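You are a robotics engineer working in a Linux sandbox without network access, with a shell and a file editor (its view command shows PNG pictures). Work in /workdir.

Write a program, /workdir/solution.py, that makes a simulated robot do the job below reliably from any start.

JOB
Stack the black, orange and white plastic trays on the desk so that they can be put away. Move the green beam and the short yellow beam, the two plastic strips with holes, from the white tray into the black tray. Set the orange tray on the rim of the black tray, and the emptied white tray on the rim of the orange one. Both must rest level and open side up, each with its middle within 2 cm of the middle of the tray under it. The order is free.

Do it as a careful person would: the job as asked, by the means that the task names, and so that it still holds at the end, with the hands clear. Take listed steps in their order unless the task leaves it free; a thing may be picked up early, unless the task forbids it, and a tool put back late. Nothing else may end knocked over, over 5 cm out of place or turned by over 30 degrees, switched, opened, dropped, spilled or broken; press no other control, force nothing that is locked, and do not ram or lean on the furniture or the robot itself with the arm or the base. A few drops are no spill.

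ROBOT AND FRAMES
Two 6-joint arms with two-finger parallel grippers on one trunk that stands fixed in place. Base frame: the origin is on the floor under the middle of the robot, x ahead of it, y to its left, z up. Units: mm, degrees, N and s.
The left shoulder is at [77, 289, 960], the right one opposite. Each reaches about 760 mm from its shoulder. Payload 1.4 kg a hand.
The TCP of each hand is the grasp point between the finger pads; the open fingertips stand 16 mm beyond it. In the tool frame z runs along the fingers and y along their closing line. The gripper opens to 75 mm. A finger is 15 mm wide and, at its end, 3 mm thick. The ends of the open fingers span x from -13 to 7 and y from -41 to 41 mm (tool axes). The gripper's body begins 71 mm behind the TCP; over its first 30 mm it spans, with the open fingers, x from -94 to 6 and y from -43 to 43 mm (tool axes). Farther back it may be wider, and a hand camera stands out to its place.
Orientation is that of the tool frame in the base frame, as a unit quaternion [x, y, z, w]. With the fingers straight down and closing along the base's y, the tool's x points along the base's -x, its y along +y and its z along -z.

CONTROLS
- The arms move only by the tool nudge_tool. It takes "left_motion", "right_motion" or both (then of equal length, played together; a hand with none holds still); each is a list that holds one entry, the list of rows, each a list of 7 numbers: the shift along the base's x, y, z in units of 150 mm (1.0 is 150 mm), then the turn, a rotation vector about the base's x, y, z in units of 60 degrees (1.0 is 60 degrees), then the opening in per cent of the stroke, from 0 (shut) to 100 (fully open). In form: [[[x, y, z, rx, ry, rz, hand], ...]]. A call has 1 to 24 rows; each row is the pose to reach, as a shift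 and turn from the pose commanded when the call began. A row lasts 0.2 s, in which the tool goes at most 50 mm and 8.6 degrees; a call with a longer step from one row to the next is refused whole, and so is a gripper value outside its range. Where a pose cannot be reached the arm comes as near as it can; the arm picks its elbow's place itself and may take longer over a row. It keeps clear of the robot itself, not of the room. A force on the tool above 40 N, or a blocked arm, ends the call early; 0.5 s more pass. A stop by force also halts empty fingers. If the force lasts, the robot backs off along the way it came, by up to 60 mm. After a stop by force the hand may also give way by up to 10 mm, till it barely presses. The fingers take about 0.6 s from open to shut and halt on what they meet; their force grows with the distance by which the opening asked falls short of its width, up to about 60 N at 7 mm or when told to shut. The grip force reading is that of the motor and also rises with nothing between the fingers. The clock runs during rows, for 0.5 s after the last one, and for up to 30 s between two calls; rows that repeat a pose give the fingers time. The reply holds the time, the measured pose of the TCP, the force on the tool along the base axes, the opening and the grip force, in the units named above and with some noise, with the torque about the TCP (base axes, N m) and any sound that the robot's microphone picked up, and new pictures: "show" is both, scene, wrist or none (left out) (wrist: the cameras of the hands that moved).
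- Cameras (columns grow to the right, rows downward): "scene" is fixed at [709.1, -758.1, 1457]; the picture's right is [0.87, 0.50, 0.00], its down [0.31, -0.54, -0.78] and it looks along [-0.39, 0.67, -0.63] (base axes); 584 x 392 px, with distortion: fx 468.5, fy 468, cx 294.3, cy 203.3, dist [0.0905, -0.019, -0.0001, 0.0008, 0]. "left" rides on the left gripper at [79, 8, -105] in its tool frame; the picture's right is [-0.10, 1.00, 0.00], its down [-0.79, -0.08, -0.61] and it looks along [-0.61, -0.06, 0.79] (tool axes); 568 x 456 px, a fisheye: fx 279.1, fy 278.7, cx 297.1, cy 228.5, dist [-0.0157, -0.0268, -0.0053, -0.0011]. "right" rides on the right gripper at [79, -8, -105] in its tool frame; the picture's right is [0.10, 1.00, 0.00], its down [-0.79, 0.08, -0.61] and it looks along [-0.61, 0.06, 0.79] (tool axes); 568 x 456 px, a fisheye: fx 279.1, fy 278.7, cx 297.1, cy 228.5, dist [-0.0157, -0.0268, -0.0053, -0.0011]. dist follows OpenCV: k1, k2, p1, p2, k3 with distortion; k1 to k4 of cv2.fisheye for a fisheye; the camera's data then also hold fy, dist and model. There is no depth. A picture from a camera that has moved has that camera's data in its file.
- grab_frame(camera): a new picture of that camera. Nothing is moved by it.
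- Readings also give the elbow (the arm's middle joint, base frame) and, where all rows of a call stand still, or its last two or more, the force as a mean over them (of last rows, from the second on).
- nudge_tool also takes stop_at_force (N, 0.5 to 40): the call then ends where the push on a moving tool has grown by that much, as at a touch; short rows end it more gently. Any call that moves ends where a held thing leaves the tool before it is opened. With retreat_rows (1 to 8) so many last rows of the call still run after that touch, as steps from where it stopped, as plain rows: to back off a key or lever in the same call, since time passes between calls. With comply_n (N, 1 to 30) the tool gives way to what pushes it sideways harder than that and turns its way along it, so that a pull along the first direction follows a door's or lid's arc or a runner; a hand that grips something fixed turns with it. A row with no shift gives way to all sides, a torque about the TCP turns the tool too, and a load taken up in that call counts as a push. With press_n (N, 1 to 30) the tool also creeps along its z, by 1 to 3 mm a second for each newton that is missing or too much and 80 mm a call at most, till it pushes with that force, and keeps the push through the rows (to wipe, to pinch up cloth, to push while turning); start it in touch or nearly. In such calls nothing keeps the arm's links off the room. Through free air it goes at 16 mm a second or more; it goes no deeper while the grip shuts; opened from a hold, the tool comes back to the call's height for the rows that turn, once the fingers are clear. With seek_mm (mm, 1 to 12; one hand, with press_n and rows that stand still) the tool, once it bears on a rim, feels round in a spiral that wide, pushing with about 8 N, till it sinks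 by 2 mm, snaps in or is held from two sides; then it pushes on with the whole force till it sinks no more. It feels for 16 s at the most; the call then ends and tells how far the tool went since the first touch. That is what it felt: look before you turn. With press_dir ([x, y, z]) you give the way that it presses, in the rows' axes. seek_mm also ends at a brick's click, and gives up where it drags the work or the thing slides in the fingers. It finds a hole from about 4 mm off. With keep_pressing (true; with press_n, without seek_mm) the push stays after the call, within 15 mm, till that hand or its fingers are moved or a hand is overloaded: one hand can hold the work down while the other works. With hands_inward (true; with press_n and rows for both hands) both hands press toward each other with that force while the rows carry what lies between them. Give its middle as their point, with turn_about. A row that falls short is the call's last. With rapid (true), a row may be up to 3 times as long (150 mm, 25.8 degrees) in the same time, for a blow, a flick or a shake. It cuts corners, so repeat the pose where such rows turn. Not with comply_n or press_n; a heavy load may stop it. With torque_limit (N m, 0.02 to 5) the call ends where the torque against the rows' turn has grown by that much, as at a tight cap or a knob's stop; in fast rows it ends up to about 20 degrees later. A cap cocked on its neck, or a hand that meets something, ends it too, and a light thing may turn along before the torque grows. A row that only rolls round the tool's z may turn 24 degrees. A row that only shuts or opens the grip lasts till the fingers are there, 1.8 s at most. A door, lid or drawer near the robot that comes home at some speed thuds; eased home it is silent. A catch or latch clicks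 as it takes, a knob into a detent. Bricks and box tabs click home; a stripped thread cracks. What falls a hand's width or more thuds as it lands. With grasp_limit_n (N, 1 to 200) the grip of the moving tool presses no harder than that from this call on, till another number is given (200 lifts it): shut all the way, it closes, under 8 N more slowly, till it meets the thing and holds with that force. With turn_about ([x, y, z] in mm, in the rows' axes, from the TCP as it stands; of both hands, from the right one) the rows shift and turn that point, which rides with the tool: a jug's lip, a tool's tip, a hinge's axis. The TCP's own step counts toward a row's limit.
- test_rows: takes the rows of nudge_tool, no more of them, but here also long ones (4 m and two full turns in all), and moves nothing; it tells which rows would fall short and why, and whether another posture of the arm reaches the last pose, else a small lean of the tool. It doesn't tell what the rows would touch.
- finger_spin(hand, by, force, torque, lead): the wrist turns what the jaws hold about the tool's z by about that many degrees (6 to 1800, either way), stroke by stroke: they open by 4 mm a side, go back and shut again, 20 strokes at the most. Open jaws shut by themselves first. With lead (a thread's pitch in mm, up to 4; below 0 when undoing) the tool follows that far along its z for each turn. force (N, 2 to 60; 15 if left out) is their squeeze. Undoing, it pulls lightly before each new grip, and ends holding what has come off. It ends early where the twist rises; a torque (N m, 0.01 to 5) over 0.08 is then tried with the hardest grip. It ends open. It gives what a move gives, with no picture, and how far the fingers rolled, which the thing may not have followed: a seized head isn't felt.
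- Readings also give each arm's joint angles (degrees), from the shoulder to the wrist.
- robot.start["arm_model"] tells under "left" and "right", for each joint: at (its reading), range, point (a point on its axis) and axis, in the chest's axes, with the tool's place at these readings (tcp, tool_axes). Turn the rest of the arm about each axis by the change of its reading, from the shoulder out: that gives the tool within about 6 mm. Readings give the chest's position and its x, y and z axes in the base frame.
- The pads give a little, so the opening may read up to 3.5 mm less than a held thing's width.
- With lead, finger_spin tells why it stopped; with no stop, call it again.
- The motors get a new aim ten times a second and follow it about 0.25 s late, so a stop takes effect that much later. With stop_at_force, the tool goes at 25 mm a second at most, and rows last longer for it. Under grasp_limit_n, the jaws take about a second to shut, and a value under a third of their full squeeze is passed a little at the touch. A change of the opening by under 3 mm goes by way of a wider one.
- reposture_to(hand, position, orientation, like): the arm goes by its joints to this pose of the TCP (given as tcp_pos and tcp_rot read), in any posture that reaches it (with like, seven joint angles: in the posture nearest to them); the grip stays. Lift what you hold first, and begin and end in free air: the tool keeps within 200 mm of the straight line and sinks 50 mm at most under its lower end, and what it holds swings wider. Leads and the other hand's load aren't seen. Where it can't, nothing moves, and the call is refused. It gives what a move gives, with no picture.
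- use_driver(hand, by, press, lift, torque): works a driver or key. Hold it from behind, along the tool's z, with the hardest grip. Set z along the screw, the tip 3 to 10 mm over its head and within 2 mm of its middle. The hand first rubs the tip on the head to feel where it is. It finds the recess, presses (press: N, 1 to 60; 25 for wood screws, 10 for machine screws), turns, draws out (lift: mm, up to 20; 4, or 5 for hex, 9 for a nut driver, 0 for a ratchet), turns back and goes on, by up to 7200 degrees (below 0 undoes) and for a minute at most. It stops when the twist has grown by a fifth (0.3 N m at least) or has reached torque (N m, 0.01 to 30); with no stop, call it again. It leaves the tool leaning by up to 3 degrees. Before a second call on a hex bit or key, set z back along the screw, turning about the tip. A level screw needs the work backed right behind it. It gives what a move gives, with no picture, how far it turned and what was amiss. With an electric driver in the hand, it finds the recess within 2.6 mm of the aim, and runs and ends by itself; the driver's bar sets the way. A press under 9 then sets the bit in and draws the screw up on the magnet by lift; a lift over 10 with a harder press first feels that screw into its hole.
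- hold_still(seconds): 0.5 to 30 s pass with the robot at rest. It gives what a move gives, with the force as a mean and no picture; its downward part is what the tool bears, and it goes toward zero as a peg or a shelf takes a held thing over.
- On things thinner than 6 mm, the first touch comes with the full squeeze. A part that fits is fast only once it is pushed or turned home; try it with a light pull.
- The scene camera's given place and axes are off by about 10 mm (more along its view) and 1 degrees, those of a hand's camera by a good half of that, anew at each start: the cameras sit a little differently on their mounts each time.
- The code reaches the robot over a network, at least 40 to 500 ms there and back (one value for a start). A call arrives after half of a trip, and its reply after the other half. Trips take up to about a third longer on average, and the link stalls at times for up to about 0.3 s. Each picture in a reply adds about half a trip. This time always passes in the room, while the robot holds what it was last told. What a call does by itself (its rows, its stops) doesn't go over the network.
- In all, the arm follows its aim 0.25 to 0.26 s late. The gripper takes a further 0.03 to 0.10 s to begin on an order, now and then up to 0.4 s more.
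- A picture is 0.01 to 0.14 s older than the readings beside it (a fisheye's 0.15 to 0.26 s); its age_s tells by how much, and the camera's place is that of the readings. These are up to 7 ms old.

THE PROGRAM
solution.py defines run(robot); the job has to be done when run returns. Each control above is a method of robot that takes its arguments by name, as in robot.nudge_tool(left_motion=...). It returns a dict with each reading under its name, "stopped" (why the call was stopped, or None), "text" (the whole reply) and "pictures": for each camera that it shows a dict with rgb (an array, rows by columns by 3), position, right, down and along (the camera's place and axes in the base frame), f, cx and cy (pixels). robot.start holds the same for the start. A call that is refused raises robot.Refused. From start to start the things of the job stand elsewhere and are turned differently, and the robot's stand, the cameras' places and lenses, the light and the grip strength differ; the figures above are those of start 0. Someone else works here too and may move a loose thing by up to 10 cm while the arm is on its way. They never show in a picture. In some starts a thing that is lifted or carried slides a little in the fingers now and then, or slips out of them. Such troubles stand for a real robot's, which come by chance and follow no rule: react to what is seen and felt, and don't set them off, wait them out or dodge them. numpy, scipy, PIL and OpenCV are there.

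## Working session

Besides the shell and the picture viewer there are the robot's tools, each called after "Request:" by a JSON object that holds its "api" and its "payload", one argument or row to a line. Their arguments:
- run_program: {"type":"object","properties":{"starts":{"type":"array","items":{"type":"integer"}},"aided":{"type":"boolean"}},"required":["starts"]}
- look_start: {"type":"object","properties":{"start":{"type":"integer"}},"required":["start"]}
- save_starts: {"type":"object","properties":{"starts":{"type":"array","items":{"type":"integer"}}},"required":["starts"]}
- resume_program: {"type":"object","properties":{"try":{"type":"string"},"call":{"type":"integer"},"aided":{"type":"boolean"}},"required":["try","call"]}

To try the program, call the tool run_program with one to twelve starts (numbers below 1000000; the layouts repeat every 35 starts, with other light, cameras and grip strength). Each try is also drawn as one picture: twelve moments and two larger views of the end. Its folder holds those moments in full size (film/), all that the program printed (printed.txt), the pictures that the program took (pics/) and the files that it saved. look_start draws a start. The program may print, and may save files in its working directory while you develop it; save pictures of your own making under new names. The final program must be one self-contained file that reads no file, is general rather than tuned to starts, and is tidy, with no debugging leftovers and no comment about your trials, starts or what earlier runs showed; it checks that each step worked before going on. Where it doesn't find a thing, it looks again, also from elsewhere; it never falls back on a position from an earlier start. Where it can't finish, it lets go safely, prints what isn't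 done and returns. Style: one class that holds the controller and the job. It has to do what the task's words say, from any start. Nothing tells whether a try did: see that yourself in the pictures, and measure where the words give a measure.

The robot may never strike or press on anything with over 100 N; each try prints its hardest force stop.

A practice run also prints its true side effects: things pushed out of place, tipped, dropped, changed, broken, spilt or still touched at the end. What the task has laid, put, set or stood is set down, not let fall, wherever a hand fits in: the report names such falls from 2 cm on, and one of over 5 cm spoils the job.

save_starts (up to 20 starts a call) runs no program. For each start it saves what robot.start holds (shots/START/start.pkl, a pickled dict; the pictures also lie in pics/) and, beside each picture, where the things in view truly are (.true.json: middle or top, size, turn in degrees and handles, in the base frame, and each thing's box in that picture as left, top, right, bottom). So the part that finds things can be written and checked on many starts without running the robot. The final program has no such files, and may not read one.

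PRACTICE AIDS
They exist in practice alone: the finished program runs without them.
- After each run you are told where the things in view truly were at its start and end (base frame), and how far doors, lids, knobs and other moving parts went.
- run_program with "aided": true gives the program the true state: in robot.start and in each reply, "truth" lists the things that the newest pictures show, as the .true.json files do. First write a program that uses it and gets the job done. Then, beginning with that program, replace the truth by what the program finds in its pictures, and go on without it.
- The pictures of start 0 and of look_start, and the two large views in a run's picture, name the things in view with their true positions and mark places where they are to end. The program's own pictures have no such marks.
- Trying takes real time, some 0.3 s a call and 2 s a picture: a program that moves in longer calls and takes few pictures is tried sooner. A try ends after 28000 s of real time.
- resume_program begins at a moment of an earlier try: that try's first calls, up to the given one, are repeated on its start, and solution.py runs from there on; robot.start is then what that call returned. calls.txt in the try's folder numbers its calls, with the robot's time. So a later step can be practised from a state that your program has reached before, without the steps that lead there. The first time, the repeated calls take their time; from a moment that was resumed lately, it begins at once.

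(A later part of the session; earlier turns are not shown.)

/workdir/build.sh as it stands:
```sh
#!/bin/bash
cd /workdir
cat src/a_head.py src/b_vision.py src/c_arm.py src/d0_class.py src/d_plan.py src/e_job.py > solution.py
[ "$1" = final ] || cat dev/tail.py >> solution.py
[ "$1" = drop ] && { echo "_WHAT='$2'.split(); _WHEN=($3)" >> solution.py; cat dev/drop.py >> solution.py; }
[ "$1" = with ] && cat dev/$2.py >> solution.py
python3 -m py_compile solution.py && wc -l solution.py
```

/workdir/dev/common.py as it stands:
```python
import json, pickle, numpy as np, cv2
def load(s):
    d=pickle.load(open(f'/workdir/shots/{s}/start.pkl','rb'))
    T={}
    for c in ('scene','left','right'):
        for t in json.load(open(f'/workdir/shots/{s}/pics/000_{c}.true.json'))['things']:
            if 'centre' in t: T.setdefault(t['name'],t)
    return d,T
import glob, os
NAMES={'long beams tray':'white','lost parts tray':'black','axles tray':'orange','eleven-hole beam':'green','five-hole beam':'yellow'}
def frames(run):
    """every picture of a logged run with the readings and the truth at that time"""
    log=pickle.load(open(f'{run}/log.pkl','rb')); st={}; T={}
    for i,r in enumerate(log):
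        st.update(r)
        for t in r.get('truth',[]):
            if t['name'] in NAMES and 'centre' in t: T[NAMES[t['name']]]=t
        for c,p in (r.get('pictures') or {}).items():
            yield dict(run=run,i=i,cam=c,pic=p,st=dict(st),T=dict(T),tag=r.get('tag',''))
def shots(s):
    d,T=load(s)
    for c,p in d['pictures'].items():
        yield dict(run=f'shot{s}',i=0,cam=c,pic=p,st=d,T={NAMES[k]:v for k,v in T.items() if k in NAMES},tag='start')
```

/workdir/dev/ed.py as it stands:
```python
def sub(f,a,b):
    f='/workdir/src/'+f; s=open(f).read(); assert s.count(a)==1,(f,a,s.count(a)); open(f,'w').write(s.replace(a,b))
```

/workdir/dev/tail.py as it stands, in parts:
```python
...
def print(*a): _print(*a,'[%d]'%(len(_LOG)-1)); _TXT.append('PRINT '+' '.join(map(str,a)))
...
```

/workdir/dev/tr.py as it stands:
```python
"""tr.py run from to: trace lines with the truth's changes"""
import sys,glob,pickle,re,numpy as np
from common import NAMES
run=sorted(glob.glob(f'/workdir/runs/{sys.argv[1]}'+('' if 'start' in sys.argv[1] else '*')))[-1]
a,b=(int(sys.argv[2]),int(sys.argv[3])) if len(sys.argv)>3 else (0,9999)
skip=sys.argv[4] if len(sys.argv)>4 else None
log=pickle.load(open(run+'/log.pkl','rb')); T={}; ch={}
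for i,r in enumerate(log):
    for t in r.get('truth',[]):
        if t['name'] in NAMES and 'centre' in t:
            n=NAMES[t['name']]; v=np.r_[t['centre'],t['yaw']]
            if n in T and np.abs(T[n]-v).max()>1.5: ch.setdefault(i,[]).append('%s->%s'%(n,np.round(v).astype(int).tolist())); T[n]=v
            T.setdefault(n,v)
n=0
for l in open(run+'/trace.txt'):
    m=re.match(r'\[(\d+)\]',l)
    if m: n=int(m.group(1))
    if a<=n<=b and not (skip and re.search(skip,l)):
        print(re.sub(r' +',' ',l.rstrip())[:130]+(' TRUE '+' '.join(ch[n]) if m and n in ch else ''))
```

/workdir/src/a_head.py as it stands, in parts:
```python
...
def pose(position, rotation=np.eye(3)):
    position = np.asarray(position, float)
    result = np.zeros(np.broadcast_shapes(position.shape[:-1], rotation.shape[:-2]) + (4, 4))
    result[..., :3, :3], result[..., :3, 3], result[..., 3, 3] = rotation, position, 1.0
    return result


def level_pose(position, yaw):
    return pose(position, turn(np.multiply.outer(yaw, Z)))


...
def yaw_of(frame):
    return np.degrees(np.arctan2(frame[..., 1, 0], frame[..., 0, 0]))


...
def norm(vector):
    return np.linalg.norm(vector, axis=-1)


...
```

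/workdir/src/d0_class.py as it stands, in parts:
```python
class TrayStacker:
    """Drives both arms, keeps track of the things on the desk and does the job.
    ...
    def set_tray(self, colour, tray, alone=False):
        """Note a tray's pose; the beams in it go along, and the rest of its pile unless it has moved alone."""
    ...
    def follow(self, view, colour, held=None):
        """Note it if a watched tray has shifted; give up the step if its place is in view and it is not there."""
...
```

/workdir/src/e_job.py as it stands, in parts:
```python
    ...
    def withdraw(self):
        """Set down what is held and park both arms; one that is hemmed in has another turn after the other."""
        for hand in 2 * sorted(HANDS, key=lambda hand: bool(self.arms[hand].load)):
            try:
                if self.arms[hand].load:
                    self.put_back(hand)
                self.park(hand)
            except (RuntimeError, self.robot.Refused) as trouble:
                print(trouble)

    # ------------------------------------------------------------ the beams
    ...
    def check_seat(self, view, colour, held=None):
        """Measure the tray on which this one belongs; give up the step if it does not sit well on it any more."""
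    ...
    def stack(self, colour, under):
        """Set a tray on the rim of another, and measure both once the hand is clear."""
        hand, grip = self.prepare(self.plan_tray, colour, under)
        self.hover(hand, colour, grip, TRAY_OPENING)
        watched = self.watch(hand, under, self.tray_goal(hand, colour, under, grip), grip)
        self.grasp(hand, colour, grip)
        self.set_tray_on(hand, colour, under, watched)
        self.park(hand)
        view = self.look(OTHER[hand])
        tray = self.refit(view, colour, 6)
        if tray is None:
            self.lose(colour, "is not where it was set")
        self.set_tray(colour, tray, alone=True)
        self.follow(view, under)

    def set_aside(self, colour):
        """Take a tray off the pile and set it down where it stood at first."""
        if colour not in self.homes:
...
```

View /workdir/dev/m0.png

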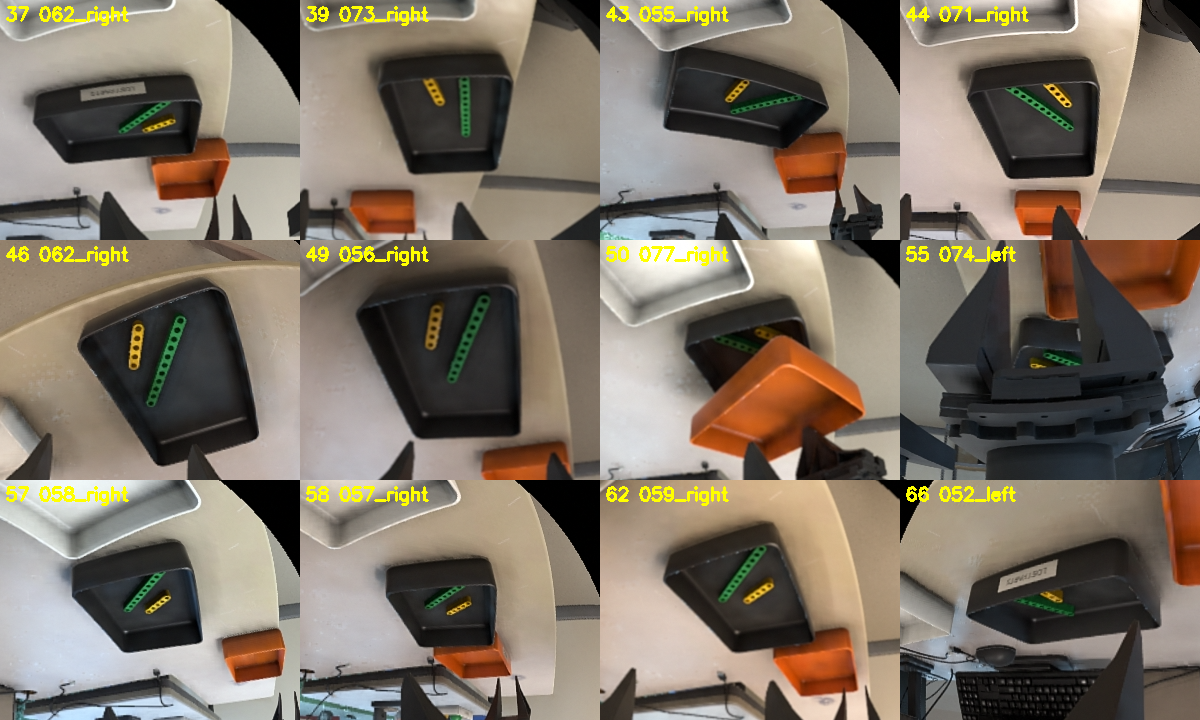

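```bash
cd /workdir/dev && python3 - <<'EOF'
import glob,pickle,numpy as np
from common import NAMES
for run in sorted(glob.glob('/workdir/runs/0*')):
    try: log=pickle.load(open(run+'/log.pkl','rb'))
    except Exception: continue
    T={}; st={}; since={}
    for i,r in enumerate(log):
        st.update(r)
        for h in ('left','right'):
            if 0.5<st[h+'_grip_width']<12: since={k:True for k in T}
        for t in r.get('truth',[]):
            if 'centre' in t and (t['name'] in NAMES or t['name']=='red ball'):
                n=NAMES.get(t['name'],t['name']); v=np.r_[t['centre'],t['yaw']]
                if n in T and np.linalg.norm(T[n][:2]-v[:2])>15 and not since.get(n) and abs(T[n][2]-v[2])<2:
                    print(run[14:],i,n,T[n].round(),(v-T[n]).round(),'tcp dist',[round(float(np.linalg.norm(np.array(st[h+'_tcp_pos'])-T[n][:3]))) for h in ('left','right')])
                T[n]=v; since[n]=False
EOF
```

```text
003_start0 50 orange [530. 311. 760. -90.] [-52. -28.   0.  -3.] tcp dist [115, 394]
008_start3 114 white [ 618.   92.  840. -119.] [18. 12.  0.  0.] tcp dist [401, 35]
009_start7 45 orange [647. 295. 760. -90.] [-5. 89.  0. -4.] tcp dist [119, 402]
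012_start21 37 orange [424. 324. 760. -90.] [ 38. -88.   0.   5.] tcp dist [113, 396]
014_start27 12 black [537.  81. 760.  87.] [-63.  10.   0.  -2.] tcp dist [380, 67]
014_start29 23 black [ 586.   -9.  760. -150.] [ 8. 24.  0. -2.] tcp dist [474, 225]
014_start29 50 green [ 642. -205.  749. -112.] [-13.  -8.   0.  -6.] tcp dist [664, 368]
015_start29 45 yellow [ 555. -229.  749.  -91.] [-31.  -1.   0.   1.] tcp dist [648, 20]
015_start30 9 green [ 550. -180.  749.  -90.] [36.  2.  0.  1.] tcp dist [472, 23]
015_start30 30 green [ 582. -179.  749.  -90.] [-18.  -1.   0.   0.] tcp dist [489, 37]
015_start30 53 yellow [ 507. -180.  749.  -90.] [-30.   1.   0.  -4.] tcp dist [451, 21]
015_start30 65 yellow [ 477. -179.  749.  -94.] [23.  1.  1.  1.] tcp dist [437, 38]
016_start29 40 yellow [ 558. -227.  749.  -93.] [-31.   1.   0.   0.] tcp dist [646, 17]
016_start29 52 white [ 584. -227.  760.  -93.] [20.  0.  0.  0.] tcp dist [653, 29]
017_start29 45 yellow [ 559. -230.  749.  -90.] [-33.   0.   0.   0.] tcp dist [651, 20]
017_start29 76 yellow [ 547. -231.  749.  -90.] [-16.   0.   0.   1.] tcp dist [648, 24]
017_start29 76 white [ 603. -231.  760.  -90.] [-17.   1.   0.   1.] tcp dist [666, 52]
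017_start29 89 yellow [ 530. -231.  749.  -90.] [-24.   0.   0.   0.] tcp dist [642, 19]
017_start29 89 white [ 585. -230.  760.  -89.] [-23.   0.   0.  -1.] tcp dist [658, 51]
017_start29 114 white [ 562. -230.  760.  -90.] [-16.   3.   0.   3.] tcp dist [649, 56]
017_start29 127 yellow [ 505. -230.  749.  -89.] [15.  2.  0. -1.] tcp dist [634, 25]
017_start33 9 green [ 500. -230.  749.  -90.] [37.  2.  0.  0.] tcp dist [515, 22]
017_start33 21 yellow [ 455. -230.  749.  -90.] [23. -3.  0.  3.] tcp dist [499, 89]
017_start33 21 white [ 480. -230.  760.  -90.] [22. -2.  0.  1.] tcp dist [501, 62]
017_start33 51 yellow [ 478. -233.  749.  -87.] [-32.   1.   0.  -2.] tcp dist [628, 21]
017_start33 65 yellow [ 446. -232.  749.  -89.] [22. -3.  0.  1.] tcp dist [620, 23]
018_start29 41 yellow [ 561. -230.  749.  -90.] [-31.   0.   0.  -3.] tcp dist [650, 19]
018_start29 54 yellow [ 530. -230.  749.  -93.] [22.  0.  0.  2.] tcp dist [640, 23]
019_start1 120 white [ 490. -222.  760.  -90.] [ -6. -18.   0.   5.] tcp dist [613, 258]
020_start1 53 green [ 497.   92.  749. -144.] [ -1. -24.   0.   4.] tcp dist [119, 274]
020_start1 53 yellow [ 529.   70.  749. -111.] [  1. -21.   0.   4.] tcp dist [133, 253]
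020_start1 53 black [529.  85. 760. 168.] [ -1. -22.   0.   5.] tcp dist [121, 255]
020_start1 109 orange [528.  69. 800. -97.] [ 4. 20.  0. -7.] tcp dist [256, 167]
020_start6 101 white [571.   2. 840. -19.] [-9. 15.  0.  4.] tcp dist [211, 75]
022_start10 42 orange [656. 182. 760. -90.] [-87.  -4.   0.   2.] tcp dist [125, 341]
```

```bash
cd /workdir/dev && cat > e4.py <<'EOF'
from ed import sub
J='e_job.py'
sub(J,'''        self.follow(view, under)

''','''        self.follow(view, under)
        self.check_seat(view, under)

''')
sub(J,'''            except (RuntimeError, self.robot.Refused) as trouble:
                print(trouble)
                for hand''','''            except (RuntimeError, ValueError, self.robot.Refused) as trouble:
                print(trouble)
                for hand''')
EOF
python3 e4.py && cat > belief.py <<'EOF'
# ---- development only: the believed place of a thing is shifted while the arm is on its way
import os as _os
_R=np.random.default_rng(int.from_bytes(_os.urandom(4),'little')); _DID=set()
def _off(a,b,s=None,c=None):
    while True:
        t=_R.uniform(0,6.3); d=_R.uniform(a,b)*np.array([np.cos(t),np.sin(t),0])
        if s is None or s.trays[c][0,3]+d[0]<660: return d
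def _shift(s,c,d):
    T=s.trays[c]; s.set_tray(c,level_pose(T[:3,3]+d,yaw_of(T)+_R.uniform(-5,5))); print('SHIFT',c,d)
_hv=TrayStacker.hover
def _h(s,h,c,*a):
    if c not in _DID:
        _DID.add(c)
        if c in ('green','white'): _shift(s,'white',_off(70,100,s,'white'))
        if c=='yellow': d=_off(30,45); s.beams[c]=pose(d)@s.beams[c]; print('SHIFT yellow',d)
    _hv(s,h,c,*a)
TrayStacker.hover=_h
_so=TrayStacker.set_tray_on
def _s(s,h,c,u,w):
    if u not in _DID or u=='orange' and 'pile' not in _DID:
        _DID.add('pile' if u=='orange' else u); _shift(s,u,_off(60,100,s,u))
    _so(s,h,c,u,w)
TrayStacker.set_tray_on=_s
EOF
cd .. && ./build.sh with belief
```

```text
1516 solution.py
```

Request:
{"api": "run_program", "payload": {
  "starts": [8,19,25],
  "aided": true
}}

```text
start 8: the program ran to its end; ended at 242 s after 102 calls; force stops 0; side effects: none; picture: runs/026_start8/film.png
truly, at the start (base frame, mm): eleven-hole beam middle [550.0, -180.0, 749.0], turned -90.0 degrees; lost parts tray top [554.0, 44.0, 743.0], turned 142.0 degrees; five-hole beam middle [505.0, -180.0, 749.0], turned -90.0 degrees; axles tray middle [477.0, 269.0, 760.0], turned -90.0 degrees; lost parts tray middle [554.0, 44.0, 760.0], turned 142.0 degrees; long beams tray middle [530.0, -180.0, 760.0], turned -90.0 degrees; main keyboard first control key middle [437.0, -469.0, 757.0], slid to -0.0 (shut 0.0, open 4.0); main keyboard first system key middle [443.0, -492.0, 757.0], slid to -0.0 (shut 0.0, open 4.0); main keyboard first alt key middle [450.0, -515.0, 757.0], slid to -0.0 (shut 0.0, open 4.0); main keyboard first shift key middle [458.0, -473.0, 757.0], slid to -0.0 (shut 0.0, open 4.0); main keyboard letter z key middle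 [466.0, -503.0, 757.0], slid to -0.0 (shut 0.0, open 4.0); main keyboard caps lock key middle [475.0, -463.0, 757.0], slid to -0.0 (shut 0.0, open 4.0); main keyboard letter x key middle [471.0, -521.0, 757.0], slid to -0.0 (shut 0.0, open 4.0); main keyboard letter a key middle [482.0, -489.0, 757.0], slid to -0.0 (shut 0.0, open 4.0); main keyboard letter c key middle [477.0, -540.0, 757.0], slid to -0.0 (shut 0.0, open 4.0); main keyboard letter s key middle [487.0, -507.0, 757.0], slid to -0.0 (shut 0.0, open 4.0)
truly, at the end (base frame, mm): eleven-hole beam middle [526.0, 57.0, 749.0], turned -178.0 degrees; axles tray middle [555.0, 46.0, 800.0], turned -127.0 degrees; lost parts tray middle [554.0, 44.0, 760.0], turned 142.0 degrees; long beams tray middle [554.0, 47.0, 840.0], turned -101.0 degrees; main keyboard first control key middle [437.0, -469.0, 757.0], slid to -0.0 (shut 0.0, open 4.0); main keyboard first shift key middle [458.0, -473.0, 757.0], slid to -0.0 (shut 0.0, open 4.0); main keyboard first system key middle [443.0, -492.0, 757.0], slid to -0.0 (shut 0.0, open 4.0); main keyboard caps lock key middle [475.0, -463.0, 757.0], slid to -0.0 (shut 0.0, open 4.0); main keyboard tab key middle [492.0, -456.0, 757.0], slid to -0.0 (shut 0.0, open 4.0); main keyboard grave key middle [509.0, -446.0, 757.0], slid to -0.0 (shut 0.0, open 4.0); main keyboard first alt key middle [450.0, -515.0, 757.0], slid to -0.0 (shut 0.0, open 4.0); main keyboard letter z key middle [466.0, -503.0, 757.0], slid to -0.0 (shut 0.0, open 4.0); main keyboard letter a key middle [482.0, -489.0, 757.0], slid to -0.0 (shut 0.0, open 4.0); main keyboard letter q key middle [499.0, -479.0, 757.0], slid to -0.0 (shut 0.0, open 4.0); main keyboard letter s key middle [487.0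, -507.0, 757.0], slid to -0.0 (shut 0.0, open 4.0); main keyboard letter x key middle [471.0, -521.0, 757.0], slid to -0.0 (shut 0.0, open 4.0)
truly, parts that move: main keyboard first control key slides from 0 (shut) to 4 (open) mm: -0 at the start, -0 to -0 on the way, -0 at the end; main keyboard first system key slides from 0 (shut) to 4 (open) mm: -0 at the start, -0 to -0 on the way, -0 at the end; main keyboard first alt key slides from 0 (shut) to 4 (open) mm: -0 at the start, -0 to -0 on the way, -0 at the end; main keyboard first shift key slides from 0 (shut) to 4 (open) mm: -0 at the start, -0 to -0 on the way, -0 at the end; main keyboard letter z key slides from 0 (shut) to 4 (open) mm: -0 at the start, -0 to -0 on the way, -0 at the end; main keyboard caps lock key slides from 0 (shut) to 4 (open) mm: -0 at the start, -0 to -0 on the way, -0 at the end; main keyboard letter x key slides from 0 (shut) to 4 (open) mm: -0 at the start, -0 to -0 on the way, -0 at the end; main keyboard letter a key slides from 0 (shut) to 4 (open) mm: -0 at the start, -0 to -0 on the way, -0 at the end
SHIFT white [ 16.7 -82.9   0. ] [6]
a thing has been moved [8]
SHIFT yellow [-40.7   7.9   0. ] [28]
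SHIFT black [-63.6  20.5   0. ] [53]
SHIFT white [-72.4 -65.3   0. ] [68]
a thing has been moved [72]
SHIFT orange [ 84.2 -12.8   0. ] [83]
done [102]

start 19: the program ran to its end; ended at 608 s after 234 calls; force stops 0; side effects: none; picture: runs/026_start19/film.png
truly, at the start (base frame, mm): eleven-hole beam middle [550.0, -180.0, 749.0], turned -90.0 degrees; lost parts tray top [486.0, 14.0, 743.0], turned 168.0 degrees; five-hole beam middle [505.0, -180.0, 749.0], turned -90.0 degrees; axles tray middle [477.0, 405.0, 760.0], turned -90.0 degrees; lost parts tray middle [486.0, 14.0, 760.0], turned 168.0 degrees; long beams tray middle [530.0, -180.0, 760.0], turned -90.0 degrees; main keyboard first control key middle [437.0, -469.0, 757.0], slid to -0.0 (shut 0.0, open 4.0); main keyboard first system key middle [443.0, -492.0, 757.0], slid to -0.0 (shut 0.0, open 4.0); main keyboard first shift key middle [458.0, -473.0, 757.0], slid to -0.0 (shut 0.0, open 4.0); main keyboard first alt key middle [450.0, -515.0, 757.0], slid to -0.0 (shut 0.0, open 4.0); main keyboard letter z key middle [466.0, -503.0, 757.0], slid to -0.0 (shut 0.0, open 4.0); main keyboard caps lock key middle [475.0, -463.0, 757.0], slid to -0.0 (shut 0.0, open 4.0); main keyboard letter x key middle [471.0, -521.0, 757.0], slid to -0.0 (shut 0.0, open 4.0); main keyboard letter a key middle [482.0, -489.0, 757.0], slid to -0.0 (shut 0.0, open 4.0); main keyboard tab key middle [492.0, -456.0, 757.0], slid to -0.0 (shut 0.0, open 4.0); main keyboard letter s key middle [487.0, -507.0, 757.0], slid to -0.0 (shut 0.0, open 4.0)
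truly, at the end (base frame, mm): five-hole beam middle [440.0, 48.0, 749.0], turned -56.0 degrees; axles tray middle [492.0, 19.0, 800.0], turned -106.0 degrees; lost parts tray middle [486.0, 14.0, 760.0], turned 168.0 degrees; long beams tray middle [492.0, 20.0, 840.0], turned -37.0 degrees; main keyboard first control key middle [437.0, -469.0, 757.0], slid to -0.0 (shut 0.0, open 4.0); main keyboard first shift key middle [458.0, -473.0, 757.0], slid to -0.0 (shut 0.0, open 4.0); main keyboard first system key middle [443.0, -492.0, 757.0], slid to -0.0 (shut 0.0, open 4.0); main keyboard caps lock key middle [475.0, -463.0, 757.0], slid to -0.0 (shut 0.0, open 4.0); main keyboard tab key middle [492.0, -456.0, 757.0], slid to -0.0 (shut 0.0, open 4.0); main keyboard first alt key middle [450.0, -515.0, 757.0], slid to -0.0 (shut 0.0, open 4.0); main keyboard letter z key middle [466.0, -503.0, 757.0], slid to -0.0 (shut 0.0, open 4.0); main keyboard letter a key middle [482.0, -489.0, 757.0], slid to -0.0 (shut 0.0, open 4.0); main keyboard letter q key middle [499.0, -479.0, 757.0], slid to -0.0 (shut 0.0, open 4.0); main keyboard digit one key middle [514.0, -464.0, 757.0], slid to -0.0 (shut 0.0, open 4.0); main keyboard letter x key middle [471.0, -521.0, 757.0], slid to -0.0 (shut 0.0, open 4.0); main keyboard letter s key middle [487.0, -507.0, 757.0], slid to -0.0 (shut 0.0, open 4.0)
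truly, parts that move: main keyboard first control key slides from 0 (shut) to 4 (open) mm: -0 at the start, -0 to -0 on the way, -0 at the end; main keyboard first system key slides from 0 (shut) to 4 (open) mm: -0 at the start, -0 to -0 on the way, -0 at the end; main keyboard first shift key slides from 0 (shut) to 4 (open) mm: -0 at the start, -0 to -0 on the way, -0 at the end; main keyboard first alt key slides from 0 (shut) to 4 (open) mm: -0 at the start, -0 to -0 on the way, -0 at the end; main keyboard letter z key slides from 0 (shut) to 4 (open) mm: -0 at the start, -0 to -0 on the way, -0 at the end; main keyboard caps lock key slides from 0 (shut) to 4 (open) mm: -0 at the start, -0 to -0 on the way, -0 at the end; main keyboard letter x key slides from 0 (shut) to 4 (open) mm: -0 at the start, -0 to -0 on the way, -0 at the end; main keyboard letter a key slides from 0 (shut) to 4 (open) mm: -0 at the start, -0 to -0 on the way, -0 at the end
SHIFT white [98.5 -2.4  0. ] [5]
a thing has been moved [7]
SHIFT yellow [37.1 18.9  0. ] [31]
a thing has been moved [33]
SHIFT black [ 44.  -44.8   0. ] [66]
the black tray is not where it was [69]
SHIFT white [-64.4  52.4   0. ] [105]
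a thing has been moved [109]
a thing has been moved [130]
a thing has been moved [138]
SHIFT orange [ 9.9 78.8  0. ] [174]
the orange tray is not where it was [177]
done [234]

start 25: the program ran to its end; ended at 616 s after 243 calls; force stops 0; side effects: none; picture: runs/026_start25/film.png
truly, at the start (base frame, mm): eleven-hole beam middle [550.0, -230.0, 749.0], turned -90.0 degrees; lost parts tray top [536.0, 66.0, 743.0], turned 12.0 degrees; five-hole beam middle [505.0, -230.0, 749.0], turned -90.0 degrees; axles tray middle [599.0, 350.0, 760.0], turned -90.0 degrees; lost parts tray middle [536.0, 66.0, 760.0], turned 12.0 degrees; long beams tray middle [530.0, -230.0, 760.0], turned -90.0 degrees; red ball middle [570.0, -418.0, 766.0], turned -90.0 degrees
truly, at the end (base frame, mm): eleven-hole beam middle [517.0, 52.0, 749.0], turned -147.0 degrees; five-hole beam middle [490.0, 84.0, 749.0], turned -146.0 degrees; axles tray middle [537.0, 71.0, 800.0], turned -100.0 degrees; lost parts tray middle [537.0, 69.0, 760.0], turned 11.0 degrees; long beams tray middle [529.0, -232.0, 760.0], turned -89.0 degrees; main keyboard first control key middle [437.0, -519.0, 757.0], slid to -0.0 (shut 0.0, open 4.0); main keyboard first shift key middle [458.0, -523.0, 757.0], slid to -0.0 (shut 0.0, open 4.0); main keyboard caps lock key middle [475.0, -513.0, 757.0], slid to -0.0 (shut 0.0, open 4.0); main keyboard first system key middle [443.0, -542.0, 757.0], slid to -0.0 (shut 0.0, open 4.0); main keyboard tab key middle [492.0, -506.0, 757.0], slid to -0.0 (shut 0.0, open 4.0); main keyboard grave key middle [509.0, -496.0, 757.0], slid to -0.0 (shut 0.0, open 4.0); red ball middle [570.0, -418.0, 766.0], turned -90.0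 degrees; main keyboard letter a key middle [482.0, -539.0, 757.0], slid to -0.0 (shut 0.0, open 4.0); main keyboard letter z key middle [466.0, -553.0, 757.0], slid to -0.0 (shut 0.0, open 4.0); main keyboard letter q key middle [499.0, -529.0, 757.0], slid to -0.0 (shut 0.0, open 4.0); main keyboard first alt key middle [450.0, -565.0, 757.0], slid to -0.0 (shut 0.0, open 4.0)
truly, parts that move: spare mouse second button slides from 0 (shut) to 1 (open) mm: -0 at the start, -0 to -0 on the way, -0 at the end; spare mouse wheel turns from 0 (shut) to 360 (open) degrees: -0 at the start, -0 to -0 on the way, -0 at the end; main keyboard escape key slides from 0 (shut) to 4 (open) mm: -0 at the start, -0 to -0 on the way, -0 at the end; spare mouse main button slides from 0 (shut) to 1 (open) mm: -0 at the start, -0 to -0 on the way, -0 at the end; spare keyboard second control key slides from 0 (shut) to 4 (open) mm: -0 at the start, -0 to -0 on the way, -0 at the end; spare keyboard back arrow key slides from 0 (shut) to 4 (open) mm: -0 at the start, -0 to -0 on the way, -0 at the end; main keyboard grave key slides from 0 (shut) to 4 (open) mm: -0 at the start, -0 to -0 on the way, -0 at the end; main keyboard tab key slides from 0 (shut) to 4 (open) mm: -0 at the start, -0 to -0 on the way, -0 at the end
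SHIFT white [-80.1 -53.3   0. ] [6]
a thing has been moved [8]
SHIFT yellow [-0.5 43.   0. ] [31]
a thing has been moved [33]
SHIFT black [ 30.5 -65.9   0. ] [67]
the black tray is not where it was [70]
SHIFT white [-17.5  81.7   0. ] [126]
a thing has been moved [130]
SHIFT orange [97.5 20.1  0. ] [143]
the black tray is not where it was [172]
the green beam is not where it was [193]
not found: green beam [241]
the green beam is not in the black tray; the yellow beam is not in the black tray; the orange tray is not on the black one; the white tray is not on the orange one [243]
```

```bash
cd /workdir/dev && python3 tr.py 026_start25 67 76 "miss|ball|viewpoint|t=" | cut -c1-125; echo ...; python3 tr.py 026_start25 143 195 "miss|ball|viewpoint|t=|plan|fit white" | cut -c1-100 | awk '!(seen==substr($0,1,22)){print} {seen=substr($0,1,22)}'
```

```text
 set black [570.6 0.9 740. 12.1] {}
PRINT SHIFT black [ 30.5 -65.9 0. ]
[70] look right
 fit orange 0.66 0.91 [567. 16.5 789.4 47.1] tilt 3.0
 fit black 0.16 0.49 [570.4 0.4 739.8 12.3] tilt 0.1
 fit black 0.35 0.10 [537.1 62. 740.1 14.2] tilt 0.0
PRINT the black tray is not where it was
...
 set orange [637.7 94.4 780. 76.2] {}
PRINT SHIFT orange [97.5 20.1 0. ]
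[146] look left
 fit orange None
 fit orange 0.64 0.66 [540.3 74.4 780. 79.7] tilt 0.1
 set orange [540.3 74.4 780. 79.7] {'alone': True}
[148] look left
 fit orange 0.56 0.40 [540.1 74.2 779.9 79.5] tilt 0.2
[150] look left
 fit orange 0.56 0.37 [540.1 74.2 779.9 79.5] tilt 0.2
[152] look left
 fit orange 0.55 0.35 [540.2 74.4 779.9 79.5] tilt 0.2
[156] look left
 set white [541.5 75.1 820. 169.3] {'alone': True}
 fit orange 0.55 0.35 [540.1 74.6 779.9 79.5] tilt 0.2
 fit black None
 fit black 0.45 0.20 [542.3 72. 740. 10.3] tilt 0.1
[158] look right
 set white [536.1 78.2 820. 169.4] {'alone': False}
 register white True [536.1 78.2 820. 169.4] twist [ 1.6 1.4 -3.6] shift [ 0. 0. -3.6]
[160] look right
 set white [536.1 78.2 820. 169.4] {'alone': False}
 register white True [536.1 78.2 820. 169.4] twist [ 0.4 2.4 -2.6] shift [ 3.7 -0.3 -4.7]
[169] look left
 fit orange 0.71 1.00 [538.9 71.1 779.4 80.1] tilt 1.1
 set orange [540.1 67.3 780. 80. ] {'alone': False}
 register orange True [540.1 67.3 780. 80. ] twist [-0.2 1.3 -5.1] shift [ 0. 0. -1.]
 set white [ 532.6 -234.7 740. 90.6] {}
[172] look right
 fit black None
 fit black 0.48 0.21 [537. 76.4 740.3 10.3] tilt 0.6
 register black False [639.5 85. 740. 7.3] twist [ 0.4 2.4 -2.6] shift [ 3.7 -0.3 -4.7]
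PRINT the black tray is not where it was
[177] look right
 fit orange 0.67 0.91 [534.2 80.3 780.1 79.5] tilt 1.8
 set orange [540.1 67.3 740. 79.7] {'alone': False}
 register orange True [540.1 67.3 740. 79.7] twist [ 1.5 1.4 -3.7] shift [ 5.5 -10. -44.8]
 fit black 0.45 0.61 [ 779.2 -345. 742.8 91.6] tilt 1.2
 fit black None
 fit black 0.33 0.90 [ 698. -102.3 782.3 38.7] tilt 7.6
 fit black 0.29 0.42 [ 598.8 -246.3 781.6 15.6] tilt 1.0
 fit black 0.43 0.66 [ 698.4 -256.3 779.4 82.7] tilt 5.2
[180] look left
 fit orange 0.40 1.00 [551.2 66.7 745.7 79.9] tilt 1.1
 set orange [540.1 67.3 740. 79.8] {'alone': False}
 register orange True [540.1 67.3 740. 79.8] twist [-0.8 0.4 -4.8] shift [-14.5 -0.1 -6.9]
 fit black 0.41 1.00 [ 483. -476.9 733.9 102.1] tilt 0.6
 fit black None
 fit black 0.32 0.42 [390.2 106.5 780. 83.9] tilt 18.6
 fit black 0.14 1.00 [ 503. -310.2 779.7 63. ] tilt 1.4
 fit black 0.40 0.50 [ 395.3 -390.3 788.6 14.5] tilt 10.0
[182] look right
 set white [ 532.6 -234.7 740. 90.5] {'alone': False}
 register white True [ 532.6 -234.7 740. 90.5] twist [ 2.6 4.2 -3.8] shift [ 31.7 -1.6 -42.4]
 fit black 0.46 0.49 [ 534.1 -486.3 741.8 17. ] tilt 0.7
 fit black 0.18 0.65 [501.1 31.4 778.3 100.4] tilt 2.1
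 fit black 0.39 0.20 [383.8 93. 754.5 164.2] tilt 21.5
 fit black None
 fit black 0.34 0.65 [ 516.4 -390.8 766.4 111.4] tilt 25.9
[185] look right
 fit orange 0.67 0.89 [554.2 81.6 734.7 80.3] tilt 4.8
 set orange [540.1 67.3 740. 80.1] {'alone': False}
 register orange True [540.1 67.3 740. 80.1] twist [ 2.2 -0.6 -3.6] shift [ 5.5 -7.5 -41.5]
 fit black 0.50 0.35 [ 513.2 -456.2 745.8 16.3] tilt 0.4
 fit black None
 fit black 0.41 0.39 [691.4 -90.5 780.2 84.2] tilt 12.4
 fit black 0.19 0.53 [ 609.3 -242. 776.9 17.3] tilt 2.3
 fit black 0.49 0.43 [ 465.2 -370.2 776.5 105.7] tilt 1.0
[188] look left
 fit orange 0.50 0.95 [541. 55.6 762.3 80.7] tilt 5.5
 fit orange 0.51 0.95 [541. 55.5 762.3 81.2] tilt 5.7
 set orange [540.1 67.3 740. 80.4] {'alone': False}
 register orange True [540.1 67.3 740. 80.4] twist [ 1.8 5.2 -5.4] shift [ 1.3 10.7 -19. ]
 fit black 0.59 1.00 [ 470.9 -466.4 736.3 105.6] tilt 3.5
 fit black None
 fit black 0.46 0.69 [695.9 -91.1 782.9 53.6] tilt 24.4
 fit black 0.30 0.33 [ 555.2 -312.1 783.2 43.6] tilt 0.2
 fit black 0.47 0.44 [ 546. -387.1 793. 16.7] tilt 15.7
[191] look right
 fit orange 0.69 1.00 [546. 69.2 743.7 79.6] tilt 1.7
 set orange [535.3 76.8 740. 79.9] {'alone': False}
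 register orange True [535.3 76.8 740. 79.9] twist [ 1.9 1. -3.8] shift [ 0. 0. -43.3]
[193] look right
 fit orange 0.62 0.61 [542. 71.3 745.1 79.8] tilt 1.2
 set orange [535.3 76.8 740. 79.9] {'alone': False}
 register orange True [535.3 76.8 740. 79.9] twist [ 1.3 1.8 -3.1] shift [ -2.8 4.4 -49.5]
 beam yellow False [589.4 113.8 744. 32. ]
 beam green False [619.5 69.5 744. 29.6]
PRINT the green beam is not where it was
```

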